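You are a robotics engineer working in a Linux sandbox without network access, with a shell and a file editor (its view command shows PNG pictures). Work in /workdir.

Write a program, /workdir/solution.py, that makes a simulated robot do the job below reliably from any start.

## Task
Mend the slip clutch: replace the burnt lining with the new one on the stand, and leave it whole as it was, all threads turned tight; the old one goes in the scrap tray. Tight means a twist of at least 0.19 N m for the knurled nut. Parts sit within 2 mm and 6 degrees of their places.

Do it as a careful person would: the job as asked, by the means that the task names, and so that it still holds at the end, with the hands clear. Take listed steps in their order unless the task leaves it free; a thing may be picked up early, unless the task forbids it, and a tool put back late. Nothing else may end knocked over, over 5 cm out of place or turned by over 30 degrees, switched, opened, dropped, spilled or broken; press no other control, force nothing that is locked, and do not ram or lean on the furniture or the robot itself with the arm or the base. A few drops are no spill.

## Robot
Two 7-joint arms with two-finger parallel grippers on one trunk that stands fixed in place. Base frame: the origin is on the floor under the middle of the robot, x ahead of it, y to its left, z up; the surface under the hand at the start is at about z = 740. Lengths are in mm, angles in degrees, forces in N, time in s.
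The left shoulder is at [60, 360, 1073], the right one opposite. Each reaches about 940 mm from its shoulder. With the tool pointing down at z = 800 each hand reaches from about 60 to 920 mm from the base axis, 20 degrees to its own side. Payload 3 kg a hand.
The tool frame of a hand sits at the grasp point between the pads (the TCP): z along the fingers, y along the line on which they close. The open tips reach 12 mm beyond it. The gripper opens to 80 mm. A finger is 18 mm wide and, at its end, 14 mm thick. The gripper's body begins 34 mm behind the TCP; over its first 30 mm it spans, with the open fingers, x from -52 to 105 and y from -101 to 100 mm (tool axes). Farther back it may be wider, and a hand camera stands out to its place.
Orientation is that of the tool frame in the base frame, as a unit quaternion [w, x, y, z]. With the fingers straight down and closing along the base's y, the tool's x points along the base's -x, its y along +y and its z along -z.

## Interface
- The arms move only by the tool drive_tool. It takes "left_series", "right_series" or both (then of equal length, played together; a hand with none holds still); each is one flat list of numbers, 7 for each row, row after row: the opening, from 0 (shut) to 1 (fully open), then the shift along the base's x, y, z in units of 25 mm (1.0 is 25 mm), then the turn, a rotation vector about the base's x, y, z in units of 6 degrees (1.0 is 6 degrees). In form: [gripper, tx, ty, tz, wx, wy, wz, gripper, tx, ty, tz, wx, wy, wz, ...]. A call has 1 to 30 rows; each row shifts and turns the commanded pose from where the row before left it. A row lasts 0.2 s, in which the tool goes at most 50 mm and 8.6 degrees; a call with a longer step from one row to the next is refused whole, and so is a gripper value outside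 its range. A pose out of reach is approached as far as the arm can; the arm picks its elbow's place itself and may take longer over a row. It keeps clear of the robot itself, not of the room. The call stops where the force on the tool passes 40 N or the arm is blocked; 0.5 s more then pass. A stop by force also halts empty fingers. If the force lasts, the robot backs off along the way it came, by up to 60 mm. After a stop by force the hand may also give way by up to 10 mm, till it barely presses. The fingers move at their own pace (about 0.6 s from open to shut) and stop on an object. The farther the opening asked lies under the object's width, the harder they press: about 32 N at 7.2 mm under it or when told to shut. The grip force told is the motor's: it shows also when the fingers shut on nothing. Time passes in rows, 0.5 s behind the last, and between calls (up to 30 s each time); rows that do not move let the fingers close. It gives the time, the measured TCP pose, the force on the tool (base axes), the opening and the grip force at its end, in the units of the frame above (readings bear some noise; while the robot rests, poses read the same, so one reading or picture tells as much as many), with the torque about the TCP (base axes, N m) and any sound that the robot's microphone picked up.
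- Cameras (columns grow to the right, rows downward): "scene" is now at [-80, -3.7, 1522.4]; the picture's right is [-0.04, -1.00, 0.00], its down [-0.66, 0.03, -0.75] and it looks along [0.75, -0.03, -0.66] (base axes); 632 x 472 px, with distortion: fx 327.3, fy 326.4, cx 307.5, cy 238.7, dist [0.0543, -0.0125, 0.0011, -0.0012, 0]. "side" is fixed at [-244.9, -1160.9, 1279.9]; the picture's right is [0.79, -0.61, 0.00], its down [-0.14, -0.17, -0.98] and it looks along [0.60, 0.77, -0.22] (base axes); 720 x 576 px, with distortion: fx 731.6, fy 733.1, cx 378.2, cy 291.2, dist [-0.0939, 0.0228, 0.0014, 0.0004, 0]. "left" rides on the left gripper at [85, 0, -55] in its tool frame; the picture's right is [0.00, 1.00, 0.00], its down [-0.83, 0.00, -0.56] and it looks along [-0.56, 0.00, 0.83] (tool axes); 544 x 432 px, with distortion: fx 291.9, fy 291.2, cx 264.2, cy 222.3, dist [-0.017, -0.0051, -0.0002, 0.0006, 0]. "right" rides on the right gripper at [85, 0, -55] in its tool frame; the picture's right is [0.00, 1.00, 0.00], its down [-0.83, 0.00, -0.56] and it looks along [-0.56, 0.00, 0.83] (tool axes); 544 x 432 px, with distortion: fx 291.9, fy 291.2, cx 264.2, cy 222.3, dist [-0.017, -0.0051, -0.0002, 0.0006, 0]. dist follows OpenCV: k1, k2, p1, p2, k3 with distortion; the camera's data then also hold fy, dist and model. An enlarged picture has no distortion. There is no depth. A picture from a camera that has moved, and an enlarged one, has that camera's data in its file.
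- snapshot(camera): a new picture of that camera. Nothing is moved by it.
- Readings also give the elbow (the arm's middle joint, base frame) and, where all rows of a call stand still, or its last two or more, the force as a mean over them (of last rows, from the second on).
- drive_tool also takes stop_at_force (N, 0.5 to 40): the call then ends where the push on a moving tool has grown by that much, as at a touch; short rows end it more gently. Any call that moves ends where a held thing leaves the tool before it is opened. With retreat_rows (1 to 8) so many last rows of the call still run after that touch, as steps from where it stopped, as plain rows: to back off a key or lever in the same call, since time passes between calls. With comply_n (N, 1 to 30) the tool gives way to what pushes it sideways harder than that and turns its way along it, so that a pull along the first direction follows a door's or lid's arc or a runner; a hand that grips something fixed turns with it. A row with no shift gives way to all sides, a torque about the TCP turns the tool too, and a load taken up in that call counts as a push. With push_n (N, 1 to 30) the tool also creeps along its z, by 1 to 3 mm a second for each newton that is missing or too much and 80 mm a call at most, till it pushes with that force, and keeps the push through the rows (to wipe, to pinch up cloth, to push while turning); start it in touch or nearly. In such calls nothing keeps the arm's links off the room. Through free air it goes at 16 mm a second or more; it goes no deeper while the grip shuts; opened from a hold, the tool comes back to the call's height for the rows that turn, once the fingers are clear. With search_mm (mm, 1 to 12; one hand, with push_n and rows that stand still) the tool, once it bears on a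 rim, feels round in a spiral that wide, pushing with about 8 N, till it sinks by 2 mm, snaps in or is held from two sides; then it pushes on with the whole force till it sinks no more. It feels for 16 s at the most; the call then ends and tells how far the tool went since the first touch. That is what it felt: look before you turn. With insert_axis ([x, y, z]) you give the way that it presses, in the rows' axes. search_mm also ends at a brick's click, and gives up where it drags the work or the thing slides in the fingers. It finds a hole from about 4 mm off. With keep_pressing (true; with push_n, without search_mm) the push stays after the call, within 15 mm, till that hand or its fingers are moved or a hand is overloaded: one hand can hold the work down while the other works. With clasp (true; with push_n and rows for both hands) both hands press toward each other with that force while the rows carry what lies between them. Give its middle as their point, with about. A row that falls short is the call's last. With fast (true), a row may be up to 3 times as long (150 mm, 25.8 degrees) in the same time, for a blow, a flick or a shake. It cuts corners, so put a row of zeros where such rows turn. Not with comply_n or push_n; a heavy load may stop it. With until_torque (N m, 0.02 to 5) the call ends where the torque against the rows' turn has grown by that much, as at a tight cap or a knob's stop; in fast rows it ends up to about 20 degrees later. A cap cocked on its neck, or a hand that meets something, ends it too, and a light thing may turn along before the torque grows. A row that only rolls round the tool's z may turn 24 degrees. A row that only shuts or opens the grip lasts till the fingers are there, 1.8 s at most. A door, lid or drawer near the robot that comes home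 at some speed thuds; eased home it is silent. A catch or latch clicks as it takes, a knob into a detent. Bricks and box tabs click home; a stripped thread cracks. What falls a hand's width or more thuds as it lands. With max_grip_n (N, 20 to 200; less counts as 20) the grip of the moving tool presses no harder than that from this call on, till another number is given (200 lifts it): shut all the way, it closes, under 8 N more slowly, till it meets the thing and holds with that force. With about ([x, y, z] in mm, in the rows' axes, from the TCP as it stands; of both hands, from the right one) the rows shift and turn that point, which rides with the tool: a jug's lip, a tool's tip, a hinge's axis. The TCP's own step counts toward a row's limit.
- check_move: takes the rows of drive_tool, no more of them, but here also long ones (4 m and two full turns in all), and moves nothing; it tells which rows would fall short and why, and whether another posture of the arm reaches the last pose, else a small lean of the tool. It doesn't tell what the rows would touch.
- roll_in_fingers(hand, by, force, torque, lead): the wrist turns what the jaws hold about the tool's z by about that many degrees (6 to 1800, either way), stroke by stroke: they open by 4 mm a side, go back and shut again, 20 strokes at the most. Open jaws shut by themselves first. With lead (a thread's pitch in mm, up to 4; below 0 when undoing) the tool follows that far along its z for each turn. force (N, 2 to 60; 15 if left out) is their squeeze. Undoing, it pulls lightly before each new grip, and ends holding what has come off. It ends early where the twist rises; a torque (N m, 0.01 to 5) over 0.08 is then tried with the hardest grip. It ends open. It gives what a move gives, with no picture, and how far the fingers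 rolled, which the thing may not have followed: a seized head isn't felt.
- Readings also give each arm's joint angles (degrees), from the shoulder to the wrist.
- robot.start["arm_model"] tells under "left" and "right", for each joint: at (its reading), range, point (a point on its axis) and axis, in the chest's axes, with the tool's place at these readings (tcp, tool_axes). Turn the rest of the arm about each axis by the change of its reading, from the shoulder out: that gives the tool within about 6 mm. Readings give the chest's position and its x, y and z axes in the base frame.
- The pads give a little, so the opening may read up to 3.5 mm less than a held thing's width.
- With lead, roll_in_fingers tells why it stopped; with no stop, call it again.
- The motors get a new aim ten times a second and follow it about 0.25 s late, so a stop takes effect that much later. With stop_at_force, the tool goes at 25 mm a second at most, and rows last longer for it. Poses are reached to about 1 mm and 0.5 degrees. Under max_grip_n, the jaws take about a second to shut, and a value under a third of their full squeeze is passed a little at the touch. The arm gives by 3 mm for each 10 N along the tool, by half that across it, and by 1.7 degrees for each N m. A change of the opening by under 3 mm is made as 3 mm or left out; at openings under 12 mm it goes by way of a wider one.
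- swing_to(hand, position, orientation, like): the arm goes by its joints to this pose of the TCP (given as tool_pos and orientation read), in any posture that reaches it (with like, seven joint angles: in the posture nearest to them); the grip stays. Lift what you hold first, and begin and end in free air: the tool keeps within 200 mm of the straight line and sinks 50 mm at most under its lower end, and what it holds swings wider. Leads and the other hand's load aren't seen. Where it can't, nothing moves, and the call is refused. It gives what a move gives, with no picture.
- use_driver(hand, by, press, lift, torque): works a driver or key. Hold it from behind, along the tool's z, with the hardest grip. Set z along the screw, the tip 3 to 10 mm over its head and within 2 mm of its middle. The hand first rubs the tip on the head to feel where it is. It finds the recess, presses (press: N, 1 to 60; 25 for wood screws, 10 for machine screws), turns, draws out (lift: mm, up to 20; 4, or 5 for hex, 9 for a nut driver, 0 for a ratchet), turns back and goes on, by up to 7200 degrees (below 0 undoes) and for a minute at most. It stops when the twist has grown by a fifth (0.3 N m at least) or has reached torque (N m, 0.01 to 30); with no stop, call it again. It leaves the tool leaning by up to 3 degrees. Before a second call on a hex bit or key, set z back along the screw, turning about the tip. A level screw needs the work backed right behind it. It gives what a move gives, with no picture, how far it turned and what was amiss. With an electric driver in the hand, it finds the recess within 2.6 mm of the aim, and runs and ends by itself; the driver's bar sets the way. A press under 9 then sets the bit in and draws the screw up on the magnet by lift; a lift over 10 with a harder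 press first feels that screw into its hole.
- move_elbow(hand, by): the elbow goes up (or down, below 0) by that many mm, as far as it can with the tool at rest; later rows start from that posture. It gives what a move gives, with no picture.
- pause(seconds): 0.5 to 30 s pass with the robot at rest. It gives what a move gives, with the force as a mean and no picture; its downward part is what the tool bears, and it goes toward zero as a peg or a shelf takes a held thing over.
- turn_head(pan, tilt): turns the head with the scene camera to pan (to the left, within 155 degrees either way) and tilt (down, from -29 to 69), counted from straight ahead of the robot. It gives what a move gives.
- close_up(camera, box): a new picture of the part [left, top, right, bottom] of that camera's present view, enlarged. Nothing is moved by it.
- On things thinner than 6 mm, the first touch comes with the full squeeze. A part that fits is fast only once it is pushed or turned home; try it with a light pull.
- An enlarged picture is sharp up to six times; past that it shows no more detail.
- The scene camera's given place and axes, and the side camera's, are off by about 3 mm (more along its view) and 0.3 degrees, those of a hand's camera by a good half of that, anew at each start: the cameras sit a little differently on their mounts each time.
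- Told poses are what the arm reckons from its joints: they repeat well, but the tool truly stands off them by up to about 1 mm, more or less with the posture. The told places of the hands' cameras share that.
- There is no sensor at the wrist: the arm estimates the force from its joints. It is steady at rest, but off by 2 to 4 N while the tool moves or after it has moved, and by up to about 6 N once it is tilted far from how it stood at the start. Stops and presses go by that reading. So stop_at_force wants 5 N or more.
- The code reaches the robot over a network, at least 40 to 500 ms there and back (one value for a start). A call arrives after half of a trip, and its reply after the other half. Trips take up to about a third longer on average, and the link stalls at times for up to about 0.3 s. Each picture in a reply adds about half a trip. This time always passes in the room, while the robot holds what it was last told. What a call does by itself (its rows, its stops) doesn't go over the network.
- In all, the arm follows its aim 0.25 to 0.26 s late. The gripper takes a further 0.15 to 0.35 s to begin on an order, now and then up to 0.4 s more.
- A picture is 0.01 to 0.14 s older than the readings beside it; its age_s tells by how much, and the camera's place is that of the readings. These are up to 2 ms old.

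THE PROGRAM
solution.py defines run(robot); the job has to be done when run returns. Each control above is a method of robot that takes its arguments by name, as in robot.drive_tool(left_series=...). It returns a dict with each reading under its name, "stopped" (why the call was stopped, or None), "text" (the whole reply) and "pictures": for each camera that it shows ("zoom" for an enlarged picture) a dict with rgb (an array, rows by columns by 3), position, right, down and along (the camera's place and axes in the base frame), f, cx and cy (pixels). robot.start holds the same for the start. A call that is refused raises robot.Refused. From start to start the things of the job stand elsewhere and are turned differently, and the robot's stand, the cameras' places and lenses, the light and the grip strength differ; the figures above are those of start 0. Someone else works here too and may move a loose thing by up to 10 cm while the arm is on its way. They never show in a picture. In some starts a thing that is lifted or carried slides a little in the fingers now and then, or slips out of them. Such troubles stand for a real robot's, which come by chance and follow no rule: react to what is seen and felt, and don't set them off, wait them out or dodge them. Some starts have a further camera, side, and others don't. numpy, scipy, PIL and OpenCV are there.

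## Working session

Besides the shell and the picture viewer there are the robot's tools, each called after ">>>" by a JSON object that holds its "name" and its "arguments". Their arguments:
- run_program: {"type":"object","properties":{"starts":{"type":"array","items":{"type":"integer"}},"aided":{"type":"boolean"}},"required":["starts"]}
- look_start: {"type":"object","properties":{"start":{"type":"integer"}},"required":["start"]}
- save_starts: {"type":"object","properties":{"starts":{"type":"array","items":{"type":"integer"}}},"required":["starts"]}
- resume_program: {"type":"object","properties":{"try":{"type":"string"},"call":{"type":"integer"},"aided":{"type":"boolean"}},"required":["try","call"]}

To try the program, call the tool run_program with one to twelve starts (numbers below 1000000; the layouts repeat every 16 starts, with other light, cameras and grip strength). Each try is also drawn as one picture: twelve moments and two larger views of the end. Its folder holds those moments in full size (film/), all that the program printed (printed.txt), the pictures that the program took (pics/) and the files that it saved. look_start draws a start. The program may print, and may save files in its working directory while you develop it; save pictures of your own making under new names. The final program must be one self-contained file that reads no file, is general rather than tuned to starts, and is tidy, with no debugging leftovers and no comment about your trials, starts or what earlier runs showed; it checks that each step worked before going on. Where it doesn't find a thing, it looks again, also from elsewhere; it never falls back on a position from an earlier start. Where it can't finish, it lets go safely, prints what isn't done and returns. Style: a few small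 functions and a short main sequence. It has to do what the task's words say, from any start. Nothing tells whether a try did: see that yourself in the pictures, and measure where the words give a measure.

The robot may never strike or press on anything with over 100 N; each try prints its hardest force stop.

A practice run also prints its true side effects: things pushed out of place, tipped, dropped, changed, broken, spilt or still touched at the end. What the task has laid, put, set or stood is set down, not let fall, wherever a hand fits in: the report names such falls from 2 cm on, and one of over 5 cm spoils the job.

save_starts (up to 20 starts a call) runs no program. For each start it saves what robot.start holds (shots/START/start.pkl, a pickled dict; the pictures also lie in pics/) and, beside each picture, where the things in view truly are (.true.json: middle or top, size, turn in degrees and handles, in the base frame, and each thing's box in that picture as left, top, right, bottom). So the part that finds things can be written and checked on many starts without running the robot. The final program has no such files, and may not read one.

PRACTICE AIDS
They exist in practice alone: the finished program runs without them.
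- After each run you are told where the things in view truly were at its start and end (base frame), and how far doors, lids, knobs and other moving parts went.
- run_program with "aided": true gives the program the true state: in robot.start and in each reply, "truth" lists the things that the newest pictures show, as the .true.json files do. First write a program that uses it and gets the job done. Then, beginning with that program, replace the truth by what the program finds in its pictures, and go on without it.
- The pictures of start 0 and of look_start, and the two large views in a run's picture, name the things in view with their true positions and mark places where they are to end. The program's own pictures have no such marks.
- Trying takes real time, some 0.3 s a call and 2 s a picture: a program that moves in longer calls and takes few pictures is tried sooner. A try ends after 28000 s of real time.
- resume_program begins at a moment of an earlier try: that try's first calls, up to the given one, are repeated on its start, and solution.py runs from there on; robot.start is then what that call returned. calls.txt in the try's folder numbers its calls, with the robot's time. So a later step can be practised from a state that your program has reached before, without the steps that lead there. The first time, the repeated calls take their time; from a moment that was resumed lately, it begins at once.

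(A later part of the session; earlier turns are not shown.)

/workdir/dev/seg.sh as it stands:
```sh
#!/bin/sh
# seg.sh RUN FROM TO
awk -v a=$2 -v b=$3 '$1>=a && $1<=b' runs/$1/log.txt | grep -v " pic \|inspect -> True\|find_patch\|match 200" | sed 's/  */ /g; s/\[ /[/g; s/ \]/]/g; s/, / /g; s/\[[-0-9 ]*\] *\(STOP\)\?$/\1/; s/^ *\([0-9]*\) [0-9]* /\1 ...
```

>>> {"name": "run_program", "arguments": {"starts": [1,2,3,4,5,6,9,10], "aided": true}}

```text
start 1: the program ran to its end; ended at 466 s after 126 calls; force stops 0; side effects: none; picture: runs/020_start1/film.png
truly, at the start (base frame, mm): lining middle [849.0, -31.0, 769.0], turned -57.0 degrees; clutch sprocket middle [790.0, 150.0, 800.0], turned -90.0 degrees; lining middle [790.0, 150.0, 807.0], turned -90.0 degrees; pressure plate middle [790.0, 150.0, 814.0], turned -90.0 degrees; clutch spring middle [790.0, 150.0, 830.0], turned -90.0 degrees; keyed washer middle [790.0, 150.0, 845.0], turned -90.0 degrees; knurled nut middle [790.0, 150.0, 857.0], turned -90.0 degrees; burnt lining middle [790.0, 150.0, 793.0], turned -90.0 degrees; scrap tray top [680.0, -110.0, 744.0], turned -90.0 degrees; scrap tray middle [680.0, -110.0, 760.0], turned -90.0 degrees
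truly, at the end (base frame, mm): lining middle [849.0, -31.0, 769.0], turned -57.0 degrees; clutch sprocket middle [790.0, 150.0, 800.0], turned -90.0 degrees; lining middle [790.0, 150.0, 807.0], turned -90.0 degrees; pressure plate middle [790.0, 150.0, 814.0], turned -90.0 degrees; clutch spring middle [790.0, 150.0, 830.0], turned -90.0 degrees; keyed washer middle [790.0, 150.0, 845.0], turned -89.0 degrees; knurled nut middle [805.0, 466.0, 763.0], turned -38.0 degrees; burnt lining middle [790.0, 150.0, 793.0], turned -90.0 degrees; scrap tray top [680.0, -110.0, 744.0], turned -90.0 degrees; ribbed board middle [760.0, 380.0, 747.0], turned -90.0 degrees; scrap tray middle [680.0, -110.0, 760.0], turned -90.0 degrees
Stopped, because the keyed washer is nowhere to be seen. Not done: g the keyed washer, g the spring, g the pressure plate, g the upper lining, g the sprocket, g the burnt lining, g the new lining, g the sprocket, g the upper lining, g the pressure plate, g the spring, g the keyed washer, g the knurled nut, g the knurled nut.

start 2: the program ran to its end; ended at 922 s after 328 calls; force stops 0; side effects: none; picture: runs/020_start2/film.png
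truly, at the start (base frame, mm): lining middle [762.0, -13.0, 769.0], turned -91.0 degrees; clutch sprocket middle [790.0, 100.0, 800.0], turned -90.0 degrees; lining middle [790.0, 100.0, 807.0], turned -90.0 degrees; pressure plate middle [790.0, 100.0, 814.0], turned -90.0 degrees; clutch spring middle [790.0, 100.0, 830.0], turned -90.0 degrees; keyed washer middle [790.0, 100.0, 845.0], turned -90.0 degrees; knurled nut middle [790.0, 100.0, 857.0], turned -90.0 degrees; burnt lining middle [790.0, 100.0, 793.0], turned -90.0 degrees; scrap tray top [680.0, -160.0, 744.0], turned -90.0 degrees; scrap tray middle [680.0, -160.0, 760.0], turned -90.0 degrees; stand middle [762.0, -13.0, 757.0], turned -91.0 degrees; ribbed board middle [760.0, 330.0, 747.0], turned -90.0 degrees
truly, at the end (base frame, mm): lining middle [762.0, -13.0, 769.0], turned -91.0 degrees; clutch sprocket middle [762.0, 167.0, 751.0], turned -89.0 degrees; lining middle [722.0, 331.0, 758.0], turned -81.0 degrees; pressure plate middle [720.0, 406.0, 759.0], turned -77.0 degrees; clutch spring middle [805.0, 291.0, 767.0], turned -86.0 degrees; keyed washer middle [803.0, 353.0, 758.0], turned -81.0 degrees; knurled nut middle [803.0, 414.0, 763.0], turned 130.0 degrees; burnt lining middle [790.0, 100.0, 793.0], turned -91.0 degrees; scrap tray top [680.0, -160.0, 744.0], turned -90.0 degrees; ribbed board middle [760.0, 330.0, 747.0], turned -90.0 degrees; scrap tray middle [680.0, -160.0, 760.0], turned -90.0 degrees
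Stopped, because the sprocket is not where it was. Not done: g the sprocket, g the burnt lining, g the new lining, g the sprocket, g the upper lining, g the pressure plate, g the spring, g the keyed washer, g the knurled nut, g the knurled nut.

start 3: the program ran to its end; ended at 411 s after 128 calls; force stops 0; side effects: none; picture: runs/020_start3/film.png
truly, at the start (base frame, mm): lining middle [843.0, -59.0, 769.0], turned -97.0 degrees; clutch sprocket middle [790.0, 150.0, 800.0], turned -90.0 degrees; lining middle [790.0, 150.0, 807.0], turned -90.0 degrees; pressure plate middle [790.0, 150.0, 814.0], turned -90.0 degrees; clutch spring middle [790.0, 150.0, 830.0], turned -90.0 degrees; keyed washer middle [790.0, 150.0, 845.0], turned -90.0 degrees; knurled nut middle [790.0, 150.0, 857.0], turned -90.0 degrees; burnt lining middle [790.0, 150.0, 793.0], turned -90.0 degrees; scrap tray top [680.0, -110.0, 744.0], turned -90.0 degrees; ribbed board middle [760.0, 380.0, 747.0], turned -90.0 degrees; scrap tray middle [680.0, -110.0, 760.0], turned -90.0 degrees
truly, at the end (base frame, mm): lining middle [843.0, -59.0, 769.0], turned -97.0 degrees; clutch sprocket middle [790.0, 150.0, 800.0], turned -90.0 degrees; lining middle [790.0, 150.0, 807.0], turned -90.0 degrees; pressure plate middle [790.0, 150.0, 814.0], turned -90.0 degrees; clutch spring middle [790.0, 150.0, 830.0], turned -90.0 degrees; keyed washer middle [798.0, 239.0, 743.0], turned -74.0 degrees; knurled nut middle [807.0, 465.0, 763.0], turned -92.0 degrees; burnt lining middle [790.0, 150.0, 793.0], turned -90.0 degrees; scrap tray top [680.0, -110.0, 744.0], turned -90.0 degrees; ribbed board middle [760.0, 380.0, 747.0], turned -90.0 degrees; scrap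 tray middle [680.0, -110.0, 760.0], turned -90.0 degrees
Stopped, because the ribbed board is nowhere to be seen. Not done: g the keyed washer, g the spring, g the pressure plate, g the upper lining, g the sprocket, g the burnt lining, g the new lining, g the sprocket, g the upper lining, g the pressure plate, g the spring, g the keyed washer, g the knurled nut, g the knurled nut.

start 4: the program ran to its end; ended at 631 s after 233 calls; force stops 0; side effects: cl burnt was dropped, not set down; burnt lining was let fall 9 cm into its place; picture: runs/020_start4/film.png
truly, at the start (base frame, mm): lining middle [825.0, -102.0, 769.0], turned -121.0 degrees; clutch sprocket middle [790.0, 150.0, 800.0], turned -90.0 degrees; lining middle [790.0, 150.0, 807.0], turned -90.0 degrees; pressure plate middle [790.0, 150.0, 814.0], turned -90.0 degrees; clutch spring middle [790.0, 150.0, 830.0], turned -90.0 degrees; keyed washer middle [790.0, 150.0, 845.0], turned -90.0 degrees; knurled nut middle [790.0, 150.0, 857.0], turned -90.0 degrees; burnt lining middle [790.0, 150.0, 793.0], turned -90.0 degrees; scrap tray top [680.0, -110.0, 744.0], turned -90.0 degrees; scrap tray middle [680.0, -110.0, 760.0], turned -90.0 degrees; stand middle [825.0, -102.0, 757.0], turned -121.0 degrees
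truly, at the end (base frame, mm): lining middle [825.0, -102.0, 769.0], turned -121.0 degrees; clutch sprocket middle [720.0, 304.0, 759.0], turned 120.0 degrees; lining middle [720.0, 381.0, 758.0], turned -79.0 degrees; pressure plate middle [720.0, 457.0, 759.0], turned -72.0 degrees; clutch spring middle [803.0, 341.0, 767.0], turned -82.0 degrees; keyed washer middle [803.0, 403.0, 758.0], turned -78.0 degrees; knurled nut middle [802.0, 465.0, 763.0], turned 143.0 degrees; burnt lining middle [790.0, 150.0, 793.0], turned -94.0 degrees; scrap tray top [680.0, -110.0, 744.0], turned -90.0 degrees; ribbed board middle [760.0, 380.0, 747.0], turned -90.0 degrees; scrap tray middle [680.0, -110.0, 760.0], turned -90.0 degrees
Stopped, because the burnt lining is nowhere to be seen. Not done: g the burnt lining, g the new lining, g the sprocket, g the upper lining, g the pressure plate, g the spring, g the keyed washer, g the knurled nut, g the knurled nut.

start 5: the program ran to its end; ended at 492 s after 180 calls; force stops 0; side effects: none; picture: runs/020_start5/film.png
truly, at the start (base frame, mm): lining middle [907.0, -169.0, 769.0], turned -67.0 degrees; clutch sprocket middle [790.0, 50.0, 800.0], turned -90.0 degrees; lining middle [790.0, 50.0, 807.0], turned -90.0 degrees; pressure plate middle [790.0, 50.0, 814.0], turned -90.0 degrees; clutch spring middle [790.0, 50.0, 830.0], turned -90.0 degrees; keyed washer middle [790.0, 50.0, 845.0], turned -90.0 degrees; knurled nut middle [790.0, 50.0, 857.0], turned -90.0 degrees; burnt lining middle [790.0, 50.0, 793.0], turned -90.0 degrees; scrap tray top [680.0, -210.0, 744.0], turned -90.0 degrees; scrap tray middle [680.0, -210.0, 760.0], turned -90.0 degrees; ribbed board middle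 [760.0, 280.0, 747.0], turned -90.0 degrees
truly, at the end (base frame, mm): lining middle [907.0, -169.0, 769.0], turned -67.0 degrees; clutch sprocket middle [790.0, 50.0, 800.0], turned -90.0 degrees; lining middle [790.0, 50.0, 807.0], turned -90.0 degrees; pressure plate middle [790.0, 50.0, 814.0], turned -90.0 degrees; clutch spring middle [790.0, 50.0, 830.0], turned -90.0 degrees; keyed washer middle [804.0, 296.0, 758.0], turned -86.0 degrees; knurled nut middle [806.0, 366.0, 763.0], turned 105.0 degrees; burnt lining middle [790.0, 50.0, 793.0], turned -90.0 degrees; scrap tray top [680.0, -210.0, 744.0], turned -90.0 degrees; ribbed board middle [760.0, 280.0, 747.0], turned -90.0 degrees; scrap tray middle [680.0, -210.0, 760.0], turned -90.0 degrees
Stopped, because the spring is nowhere to be seen. Not done: g the spring, g the pressure plate, g the upper lining, g the sprocket, g the burnt lining, g the new lining, g the sprocket, g the upper lining, g the pressure plate, g the spring, g the keyed washer, g the knurled nut, g the knurled nut.

start 6: the program ran to its end; ended at 387 s after 140 calls; force stops 0; side effects: none; picture: runs/020_start6/film.png
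truly, at the start (base frame, mm): lining middle [813.0, -24.0, 769.0], turned -101.0 degrees; clutch sprocket middle [790.0, 100.0, 800.0], turned -90.0 degrees; lining middle [790.0, 100.0, 807.0], turned -90.0 degrees; pressure plate middle [790.0, 100.0, 814.0], turned -90.0 degrees; clutch spring middle [790.0, 100.0, 830.0], turned -90.0 degrees; keyed washer middle [790.0, 100.0, 845.0], turned -90.0 degrees; knurled nut middle [790.0, 100.0, 857.0], turned -90.0 degrees; burnt lining middle [790.0, 100.0, 793.0], turned -90.0 degrees; scrap tray top [680.0, -160.0, 744.0], turned -90.0 degrees; scrap tray middle [680.0, -160.0, 760.0], turned -90.0 degrees; ribbed board middle [760.0, 330.0, 747.0], turned -90.0 degrees
truly, at the end (base frame, mm): lining middle [813.0, -24.0, 769.0], turned -101.0 degrees; clutch sprocket middle [790.0, 100.0, 800.0], turned -90.0 degrees; lining middle [790.0, 100.0, 807.0], turned -90.0 degrees; pressure plate middle [790.0, 100.0, 814.0], turned -90.0 degrees; clutch spring middle [782.0, 176.0, 756.0], turned 5.0 degrees; keyed washer middle [805.0, 353.0, 758.0], turned -82.0 degrees; knurled nut middle [806.0, 417.0, 763.0], turned 130.0 degrees; burnt lining middle [790.0, 100.0, 793.0], turned -90.0 degrees; scrap tray top [680.0, -160.0, 744.0], turned -90.0 degrees; ribbed board middle [760.0, 330.0, 747.0], turned -90.0 degrees; scrap tray middle [680.0, -160.0, 760.0], turned -90.0 degrees
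Stopped, because the spring is out of reach. Not done: g the spring, g the pressure plate, g the upper lining, g the sprocket, g the burnt lining, g the new lining, g the sprocket, g the upper lining, g the pressure plate, g the spring, g the keyed washer, g the knurled nut, g the knurled nut.

start 9: the program ran to its end; ended at 577 s after 143 calls; force stops 0; side effects: none; picture: runs/020_start9/film.png
truly, at the start (base frame, mm): lining middle [814.0, -74.0, 769.0], turned -103.0 degrees; clutch sprocket middle [790.0, 150.0, 800.0], turned -90.0 degrees; lining middle [790.0, 150.0, 807.0], turned -90.0 degrees; pressure plate middle [790.0, 150.0, 814.0], turned -90.0 degrees; clutch spring middle [790.0, 150.0, 830.0], turned -90.0 degrees; keyed washer middle [790.0, 150.0, 845.0], turned -90.0 degrees; knurled nut middle [790.0, 150.0, 857.0], turned -90.0 degrees; burnt lining middle [790.0, 150.0, 793.0], turned -90.0 degrees; scrap tray top [680.0, -110.0, 744.0], turned -90.0 degrees; scrap tray middle [680.0, -110.0, 760.0], turned -90.0 degrees; ribbed board middle [760.0, 380.0, 747.0], turned -90.0 degrees
truly, at the end (base frame, mm): lining middle [814.0, -74.0, 769.0], turned -103.0 degrees; clutch sprocket middle [790.0, 150.0, 800.0], turned -90.0 degrees; lining middle [790.0, 150.0, 807.0], turned -90.0 degrees; pressure plate middle [790.0, 150.0, 814.0], turned -90.0 degrees; clutch spring middle [790.0, 150.0, 830.0], turned -90.0 degrees; keyed washer middle [790.0, 150.0, 845.0], turned -90.0 degrees; knurled nut middle [804.0, 464.0, 763.0], turned 55.0 degrees; burnt lining middle [790.0, 150.0, 793.0], turned -90.0 degrees; scrap tray top [680.0, -110.0, 744.0], turned -90.0 degrees; ribbed board middle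 [760.0, 380.0, 747.0], turned -90.0 degrees; scrap tray middle [680.0, -110.0, 760.0], turned -90.0 degrees; slip clutch leaflet middle [973.0, 228.0, 873.0], turned -90.0 degrees
Stopped, because the keyed washer is nowhere to be seen. Not done: g the keyed washer, g the spring, g the pressure plate, g the upper lining, g the sprocket, g the burnt lining, g the new lining, g the sprocket, g the upper lining, g the pressure plate, g the spring, g the keyed washer, g the knurled nut, g the knurled nut.

start 10: the program ran to its end; ended at 333 s after 103 calls; force stops 0; side effects: none; picture: runs/020_start10/film.png
truly, at the start (base frame, mm): lining middle [791.0, -23.0, 769.0], turned -90.0 degrees; clutch sprocket middle [790.0, 100.0, 800.0], turned -90.0 degrees; lining middle [790.0, 100.0, 807.0], turned -90.0 degrees; pressure plate middle [790.0, 100.0, 814.0], turned -90.0 degrees; clutch spring middle [790.0, 100.0, 830.0], turned -90.0 degrees; keyed washer middle [790.0, 100.0, 845.0], turned -90.0 degrees; knurled nut middle [790.0, 100.0, 857.0], turned -90.0 degrees; burnt lining middle [790.0, 100.0, 793.0], turned -90.0 degrees; scrap tray top [680.0, -160.0, 744.0], turned -90.0 degrees; scrap tray middle [680.0, -160.0, 760.0], turned -90.0 degrees; stand middle [791.0, -23.0, 757.0], turned -90.0 degrees; ribbed board middle [760.0, 330.0, 747.0], turned -90.0 degrees
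truly, at the end (base frame, mm): lining middle [791.0, -23.0, 769.0], turned -90.0 degrees; clutch sprocket middle [790.0, 100.0, 800.0], turned -90.0 degrees; lining middle [790.0, 100.0, 807.0], turned -90.0 degrees; pressure plate middle [790.0, 100.0, 814.0], turned -90.0 degrees; clutch spring middle [790.0, 100.0, 830.0], turned -90.0 degrees; keyed washer middle [793.0, 187.0, 743.0], turned -92.0 degrees; knurled nut middle [804.0, 416.0, 763.0], turned 131.0 degrees; burnt lining middle [790.0, 100.0, 793.0], turned -90.0 degrees; scrap tray top [680.0, -160.0, 744.0], turned -90.0 degrees; ribbed board middle [760.0, 330.0, 747.0], turned -90.0 degrees; scrap tray middle [680.0, -160.0, 760.0], turned -90.0 degrees
Stopped, because the ribbed board is nowhere to be seen. Not done: g the keyed washer, g the spring, g the pressure plate, g the upper lining, g the sprocket, g the burnt lining, g the new lining, g the sprocket, g the upper lining, g the pressure plate, g the spring, g the keyed washer, g the knurled nut, g the knurled nut.
```

```bash
cd /workdir; for d in runs/020_*; do echo "== $d"; grep -B6 "DROP" $d/log.txt | grep " T \|DROP" | grep -v "tray\|board\|leaflet\|stand" | sed 's/  */ /g; s/\.0//g' | cut -c1-90 | head -12; done; dev/seg.sh 020_start10 77 84 120 | head -20
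```

```text
== runs/020_start1
 70 306 T keyed washer (790, 149, 885) -90 0
 71 308 T keyed washer (790, 150, 845) -89 0
 73 311 !! DROP keyed washer 1 8
== runs/020_start10
 71 290 T keyed washer (793, 187, 743) -92 0
 73 294 !! DROP keyed washer 4 8
== runs/020_start2
 79 325 T keyed washer (801, 289, 758) -83 0
 81 329 !! DROP keyed washer 7 8
136 461 T pressure plate (741, 319, 759) -80 0
138 465 !! DROP pressure plate 7 9
194 605 T clutch sprocket (762, 167, 751) -89 14
196 609 !! DROP sprocket 2 5
== runs/020_start3
 54 264 T knurled nut (782, 247, 749) -44 4
 56 267 !! DROP knurled nut 8 33
 96 355 T keyed washer (798, 239, 743) -74 0
 98 359 !! DROP keyed washer 3 8
== runs/020_start4
136 457 T clutch sprocket (760, 281, 759) 94 180
138 461 !! DROP sprocket 2 5
179 548 T burnt lining (790, 150, 793) -94 0
181 551 !! DROP burnt lining 1 4
== runs/020_start5
 71 309 T keyed washer (799, 179, 758) -87 0
 73 312 !! DROP keyed washer 5 8
111 397 T clutch spring (790, 50, 885) -90 0
114 402 !! DROP spring 0 6
== runs/020_start6
 87 330 T clutch spring (780, 176, 756) 5 90
 88 333 T clutch spring (782, 176, 756) 5 90
 89 333 !! DROP spring 4 6
== runs/020_start9
 83 400 T keyed washer (790, 150, 884) -90 0
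 86 406 !! DROP keyed washer 1 8
77 . r [599.9 -430.8 960.3] (-42,0) gap 80.0 f [1.3 2.4 0.1] 
78 . l [720.5 330.1 969.8] (22,30) gap 80.0 f [-2.3 -0.4 -1.3] 
80 . l [719.9 110.1 969.4] (5,30) gap 80.0 f [-2.4 -0.6 0.3] 
82 . l [830.4 230.2 969.5] (15,30) gap 80.0 f [-1.3 0.3 -1.5] 
84 . l [600. 429. 959.9] (42,0) gap 80.0 f [-1.5 -1.0 -0.3] 
```

```bash
cd /workdir && cat dev/mont.py dev/tools.py; ls runs/020_start10/pics | grep png | xargs; ls runs/020_start1/pics | grep png | xargs; for s in 1 4 5 9; do grep -A40 DROP runs/020_start$s/log.txt | grep "RECOVER\|SEARCH\|refine\|inspect" | tail -n 40 | head -0; done; dev/seg.sh 020_start1 73 86 120 | grep -v " \. "| head; grep " T clutch spring" runs/020_start5/log.txt | tail -2;  grep " T keyed" runs/020_start9/log.txt | tail -2
```

```text
import sys
from PIL import Image, ImageDraw
out, cols = sys.argv[1], int(sys.argv[2])
fs = sys.argv[3:]
sc = 1.0
if fs[0].replace('.','').isdigit(): sc = float(fs.pop(0))
ims = [Image.open(f).convert('RGB') for f in fs]
ims = [i.resize((int(i.width*sc), int(i.height*sc)), Image.LANCZOS) for i in ims]
w = max(i.width for i in ims); h = max(i.height for i in ims)
W = Image.new('RGB', (w*cols, h*((len(ims)+cols-1)//cols)))
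for k, i in enumerate(ims):
    ImageDraw.Draw(i).text((3, 3), fs[k].split('/')[-1], fill=(255, 255, 0))
    W.paste(i, ((k % cols)*w, (k//cols)*h))
W.save(out)
import json, numpy as np, cv2
from scipy.spatial.transform import Rotation as Rot
np.set_printoptions(precision=2, suppress=True, linewidth=200)
def load(path):
    path = path.rsplit('.png', 1)[0]
    d = json.load(open(path + '.json'))
    d = {k: (np.array(v, float) if isinstance(v, list) else v) for k, v in d.items()}
    d['rgb'] = cv2.imread(path + '.png')[:, :, ::-1].copy()
    return d
def ray(p, u, v):
    d = p['along'] + p['right'] * (u - p['cx']) / p['f'] + p['down'] * (v - p['cy']) / p.get('fy', p['f'])
    return d / np.linalg.norm(d)
def onplane(p, u, v, val, ax=2):
    d = ray(p, u, v); return p['position'] + d * (val - p['position'][ax]) / d[ax]
def tri(obs):
    A = np.zeros((3, 3)); b = np.zeros(3)
    for p, u, v in obs:
        d = ray(p, u, v); M = np.eye(3) - np.outer(d, d); A += M; b += M @ p['position']
    return np.linalg.solve(A, b)
def project(pic, P):
    P = np.array(P, float) - pic['position']
    z = P @ pic['along']; x = P @ pic['right'] / z; y = P @ pic['down'] / z
    k1, k2, p1, p2, k3 = pic.get('dist', np.zeros(5))
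    r2 = x * x + y * y; k = 1 + k1 * r2 + k2 * r2 ** 2 + k3 * r2 ** 3
    u = x * k + 2 * p1 * x * y + p2 * (r2 + 2 * x * x); v = y * k + p1 * (r2 + 2 * y * y) + 2 * p2 * x * y
    return np.stack([pic['f'] * u + pic['cx'], pic.get('fy', pic['f']) * v + pic['cy']], -1)
def sample(pic, P):
    uv = project(pic, P).astype(np.float32)
    return cv2.remap(pic['rgb'].astype(np.float32), uv[..., 0], uv[..., 1], cv2.INTER_LINEAR)
000_left.png 000_right.png 000_scene.png 000_side.png 005_left.png 007_left.png 011_right.png 013_right.png 014_zoom.png 018_zoom.png 076_zoom.png 079_zoom.png 089_scene.png 095_left.png 097_left.png 099_left.png 102_right.png 106_left.png 108_left.png 110_left.png 113_right.png 115_right.png 118_right.png 120_right.png
000_left.png 000_right.png 000_scene.png 000_side.png 005_left.png 007_left.png 011_right.png 013_right.png 014_zoom.png 018_zoom.png 075_zoom.png 078_zoom.png 088_scene.png 094_left.png 097_right.png 101_left.png 102_zoom.png 104_left.png 105_zoom.png 106_zoom.png 109_left.png 110_zoom.png 111_zoom.png 112_zoom.png 115_right.png 116_zoom.png 120_left.png 121_zoom.png 122_zoom.png 123_zoom.png 125_left.png 126_zoom.png 128_zoom.png 130_left.png 133_right.png 134_zoom.png 135_zoom.png 136_zoom.png 138_right.png 139_zoom.png 140_zoom.png 141_zoom.png 144_right.png 146_right.png
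73 !! DROP keyed washer 1 8
73 !! Mishap('the left hand did not get over [804. 402.]')
73 RECOVER keyed washer
82 SEARCH keyed washer [795.1 244.1 739.9]
85 match 39 <[761. 194.33 747.9] yaw 10.0 s 0.41 lean [0. 0.]>
85 match 39 <[761. 200.33 759.9] yaw 5.0 s 0.41 lean [0. 0.]>
85 match 39 <[761. 206.33 771.9] yaw 5.0 s 0.40 lean [0. 0.]>
86 refine 39 <[759.13 190.32 741.3] yaw 1.0 s 0.38 lean [1.5 0.9]> rough 0.30
86 match 39 <[819. 195.33 747.9] yaw -5.0 s 0.39 lean [0. 0.]>
86 match 39 <[1020. 156.33 759.9] yaw 60.0 s 0.38 lean [0. 0.]>
  1    6   T clutch spring (790.0, 50.0, 830.0) -90.0 0
111  397   T clutch spring (790.0, 50.0, 885.0) -90.0 0
  1    6   T keyed washer (790.0, 150.0, 845.0) -90.0 0
 83  400   T keyed washer (790.0, 150.0, 884.0) -90.0 0
```

```bash
cd /workdir && python3 dev/mont.py /tmp/m.png 2 runs/020_start10/pics/007_left.png runs/020_start10/pics/095_left.png $(ls runs/020_start5/pics/*_scene.png | tail -1) $(ls runs/020_start9/pics/*_scene.png | tail -1); dev/seg.sh 020_start5 110 118 120;  dev/seg.sh 020_start9 82 88 120
```

```text
110 . l [790.1 49.9 824.6] (26,45) gap 31.2 f [-1.7 -0.8 0.2] 
111 . l [790.2 50.1 880.1] (26,45) gap 31.2 f [1.3 -1.6 -1.5] 
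111 T clutch spring (790.0 50.0 885.0) -90.0 0
111 PUT left(25,45) room 12 [805.2 234.7 753.8]
112 . l [795.5 112.1 880.2] (26,45) gap 37.2 f [0.9 -3.4 -0.2] 
113 . r [600. -429.9 959.6] (-43,0) gap 80.0 f [0.6 -1.2 -1.9] 
114 !! DROP spring 0 6
114 !! Mishap('the left hand did not get over [805. 235.]')
114 RECOVER spring
115 . l [795. 111.5 880.2] (26,45) gap 0.0 f [0.3 -1.9 0.1] 
116 . l [795. 111.5 880.2] (26,45) gap 42.6 f [0.3 -2.0 0.0] 
117 . l [795. 111.5 881.5] (26,45) gap 42.6 f [0.5 -1.7 0.1] 
118 . r [600.1 -429.8 959.6] (-43,0) gap 80.0 f [0.5 -1.3 -1.8] 
82 . l [789.7 150.6 842.1] (26,45) gap 38.5 f [-3.9 -0.5 -1.4] 
83 . l [790.2 150. 881.3] (26,45) gap 38.5 f [-2.0 1.0 -1.2] 
83 T keyed washer (790.0 150.0 884.0) -90.0 0
83 PUT left(38,45) room 12 [804.6 402.3 755.]
84 . l [794.7 244.9 881.1] (30,45) gap 45.5 f [-1.9 -0.5 -2.1] 
85 . r [599.9 -430.2 960.5] (-42,0) gap 80.1 f [-0.4 -1.8 -0.9] 
86 !! DROP keyed washer 1 8
86 !! Mishap('the left hand did not get over [805. 402.]')
86 RECOVER keyed washer
87 . l [795.1 244.5 881.5] (31,45) gap 0.0 f [-2.7 -0.3 0.0] 
88 . l [795.1 244.5 881.5] (31,45) gap 49.7 f [-2.8 0.0 0.1] 
```

View /tmp/m.png

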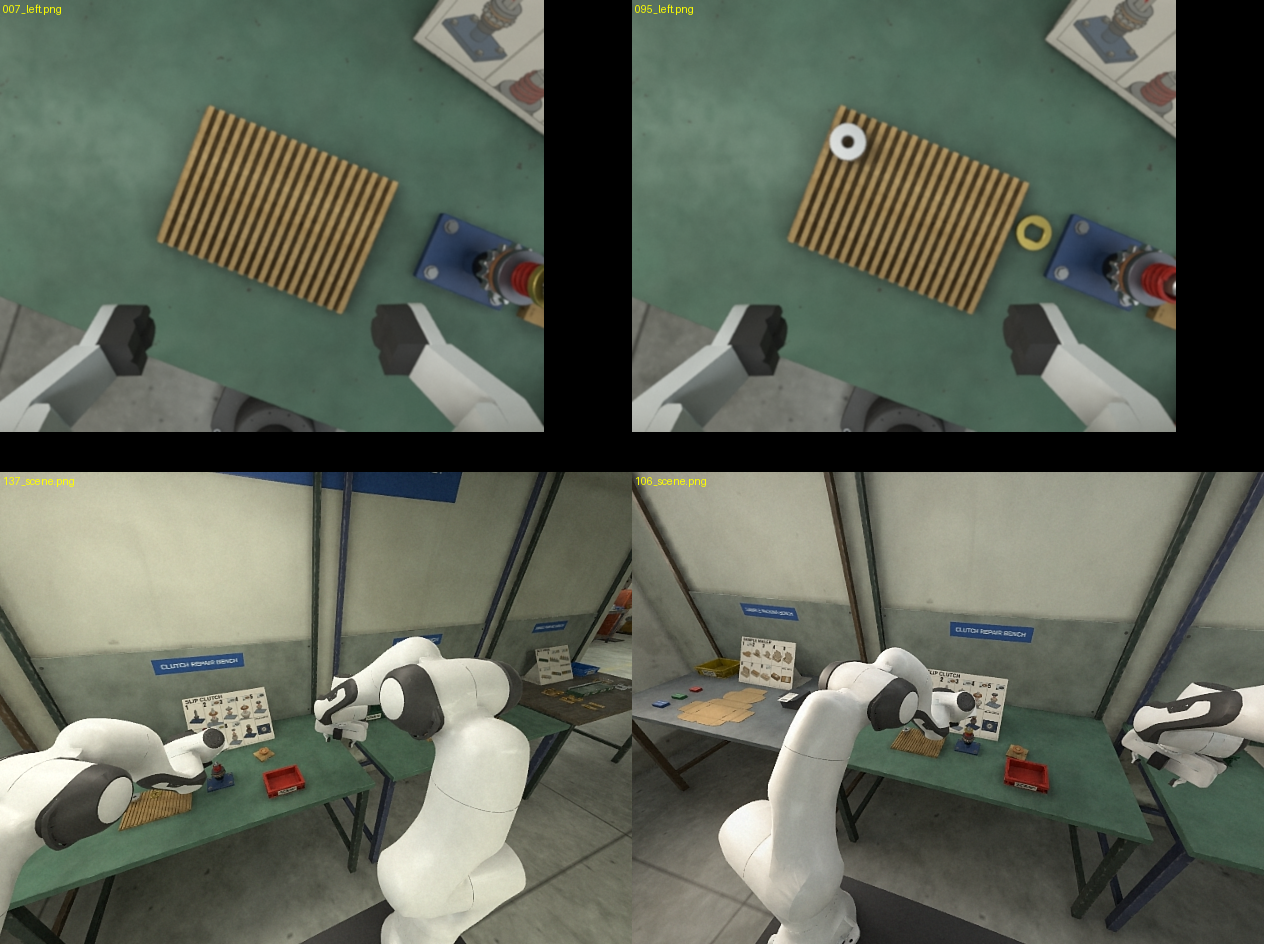

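```bash
cd /workdir && dev/seg.sh 020_start2 196 222 120 | grep -v " \. \|match"| head -14; ls runs/020_start2/pics | grep png | tail -n +28 | head -22 | xargs; dev/seg.sh 020_start6 89 140 120 | grep -v " \. \|match"| head -24; ls runs/020_start6/pics | grep png | tail -n +14 | head -16 | xargs
```

```text
196 !! DROP sprocket 2 5
196 !! Mishap('the left hand did not get over [721. 255.]')
196 RECOVER sprocket
205 SEARCH sprocket [735.5 223.1 739.8]
209 refine 60 <[761.37 168.42 756.16] yaw 0.7 s 0.98 lean [-12.5 -0.]> rough 0.70
209 PARK sprocket
209 PICK left(1,0) room 0 sprocket
212 refine 60 <[757.27 167.14 748.89] yaw -0.5 s 0.34 lean [-0. -0.]> rough 0.38
212 refine 60 <[758.97 167.93 750.64] yaw 0.5 s 0.50 lean [-9.3 0.2]> rough 0.34
212 inspect -> False
212 !! Mishap('the sprocket is not where it was')
212 RECOVER sprocket
219 SEARCH sprocket [761.4 168.4 748.2]
174_right.png 177_left.png 178_zoom.png 182_zoom.png 196_zoom.png 199_zoom.png 213_zoom.png 217_zoom.png 228_scene.png 234_left.png 237_right.png 240_left.png 241_zoom.png 244_zoom.png 249_left.png 252_right.png 255_left.png 256_zoom.png 259_zoom.png 264_left.png 267_right.png 270_left.png
89 !! DROP spring 4 6
89 !! Mishap('the left hand did not get over [805. 291.]')
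89 RECOVER spring
98 SEARCH spring [805.7 289.5 740.2]
102 refine 31.5 <[780.52 188.55 771.51] yaw 0.0 s 0.58 lean [-1.1 1.1]> rough 0.59
103 refine 31.5 <[804.9 170.5 795.77] yaw -0.0 s 0.25 lean [1. 0.3]> rough 0.35
106 refine 31.5 <[782.27 171.13 774.81] yaw 0.0 s 0.43 lean [-2.1 -0.1]> rough 0.34
107 refine 31.5 <[839.65 6.46 776.74] yaw -0.0 s 0.26 lean [-0.6 0.]> rough 0.29
110 refine 31.5 <[789.05 178.82 780.97] yaw 0.0 s 0.49 lean [-1.2 -0.1]> rough 0.24
111 refine 31.5 <[800.87 124.54 792.02] yaw 0.0 s 0.21 lean [0.3 -0.3]> rough 0.22
112 refine 31.5 <[833.77 381.96 789.27] yaw 0.0 s 0.47 lean [3.3 1.2]> rough 0.35
116 refine 31.5 <[786.66 65.26 796.51] yaw 0.0 s 0.45 lean [-0.7 -0.1]> rough 0.34
117 refine 31.5 <[767.57 35.35 787.9] yaw -0.0 s 0.35 lean [-0.6 0.3]> rough 0.36
118 refine 31.5 <[779.6 -59.3 795.7] yaw 0.0 s 0.33 lean [-0. 0.1]> rough 0.32
122 refine 31.5 <[765.65 177.37 788.14] yaw -0.0 s 0.50 lean [0.4 -0.2]> rough 0.25
123 refine 31.5 <[809.58 144.65 760.24] yaw -0.0 s 0.20 lean [-0.3 -0.4]> rough 0.32
124 refine 31.5 <[832.18 13.6 776.16] yaw 0.0 s 0.27 lean [-2.2 -0.5]> rough 0.32
127 refine 31.5 <[835.02 376.16 796.53] yaw 0.0 s 0.49 lean [-1. -0.2]> rough 0.31
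128 refine 31.5 <[832.71 441.33 783.63] yaw -0.0 s 0.43 lean [0.5 -0.6]> rough 0.32
129 refine 31.5 <[833.23 423.46 797.55] yaw -0.0 s 0.39 lean [-0.8 -0.1]> rough 0.30
134 refine 31.5 <[770.24 148.94 791.74] yaw -0.0 s 0.53 lean [0.6 2.9]> rough 0.51
135 refine 31.5 <[779.11 75.75 788.27] yaw -0.0 s 0.34 lean [-0.3 -0.1]> rough 0.26
136 refine 31.5 <[760.72 52.54 772.19] yaw -0.0 s 0.36 lean [-0.2 -0.2]> rough 0.35
139 refine 31.5 <[1022.27 -100.1 805.59] yaw 0.0 s 0.80 lean [6.3 0.4]> rough 0.83
097_zoom.png 107_scene.png 113_left.png 116_right.png 119_left.png 120_zoom.png 121_zoom.png 124_left.png 125_zoom.png 126_zoom.png 128_left.png 129_zoom.png 130_zoom.png 131_zoom.png 134_right.png 135_zoom.png
```

```bash
cd /workdir && python3 - <<'E'
from PIL import Image
fs=['020_start2/pics/240_left','020_start2/pics/241_zoom','020_start2/pics/244_zoom','020_start6/pics/119_left','020_start6/pics/120_zoom','020_start6/pics/125_zoom']
W=Image.new('RGB',(1200,700))
for k,f in enumerate(fs):
    i=Image.open('runs/'+f+'.png'); i.thumbnail((400,350)); W.paste(i,(k%3*400,k//3*350))
W.save('/tmp/m.png')
E
```

```text
(no output)
```

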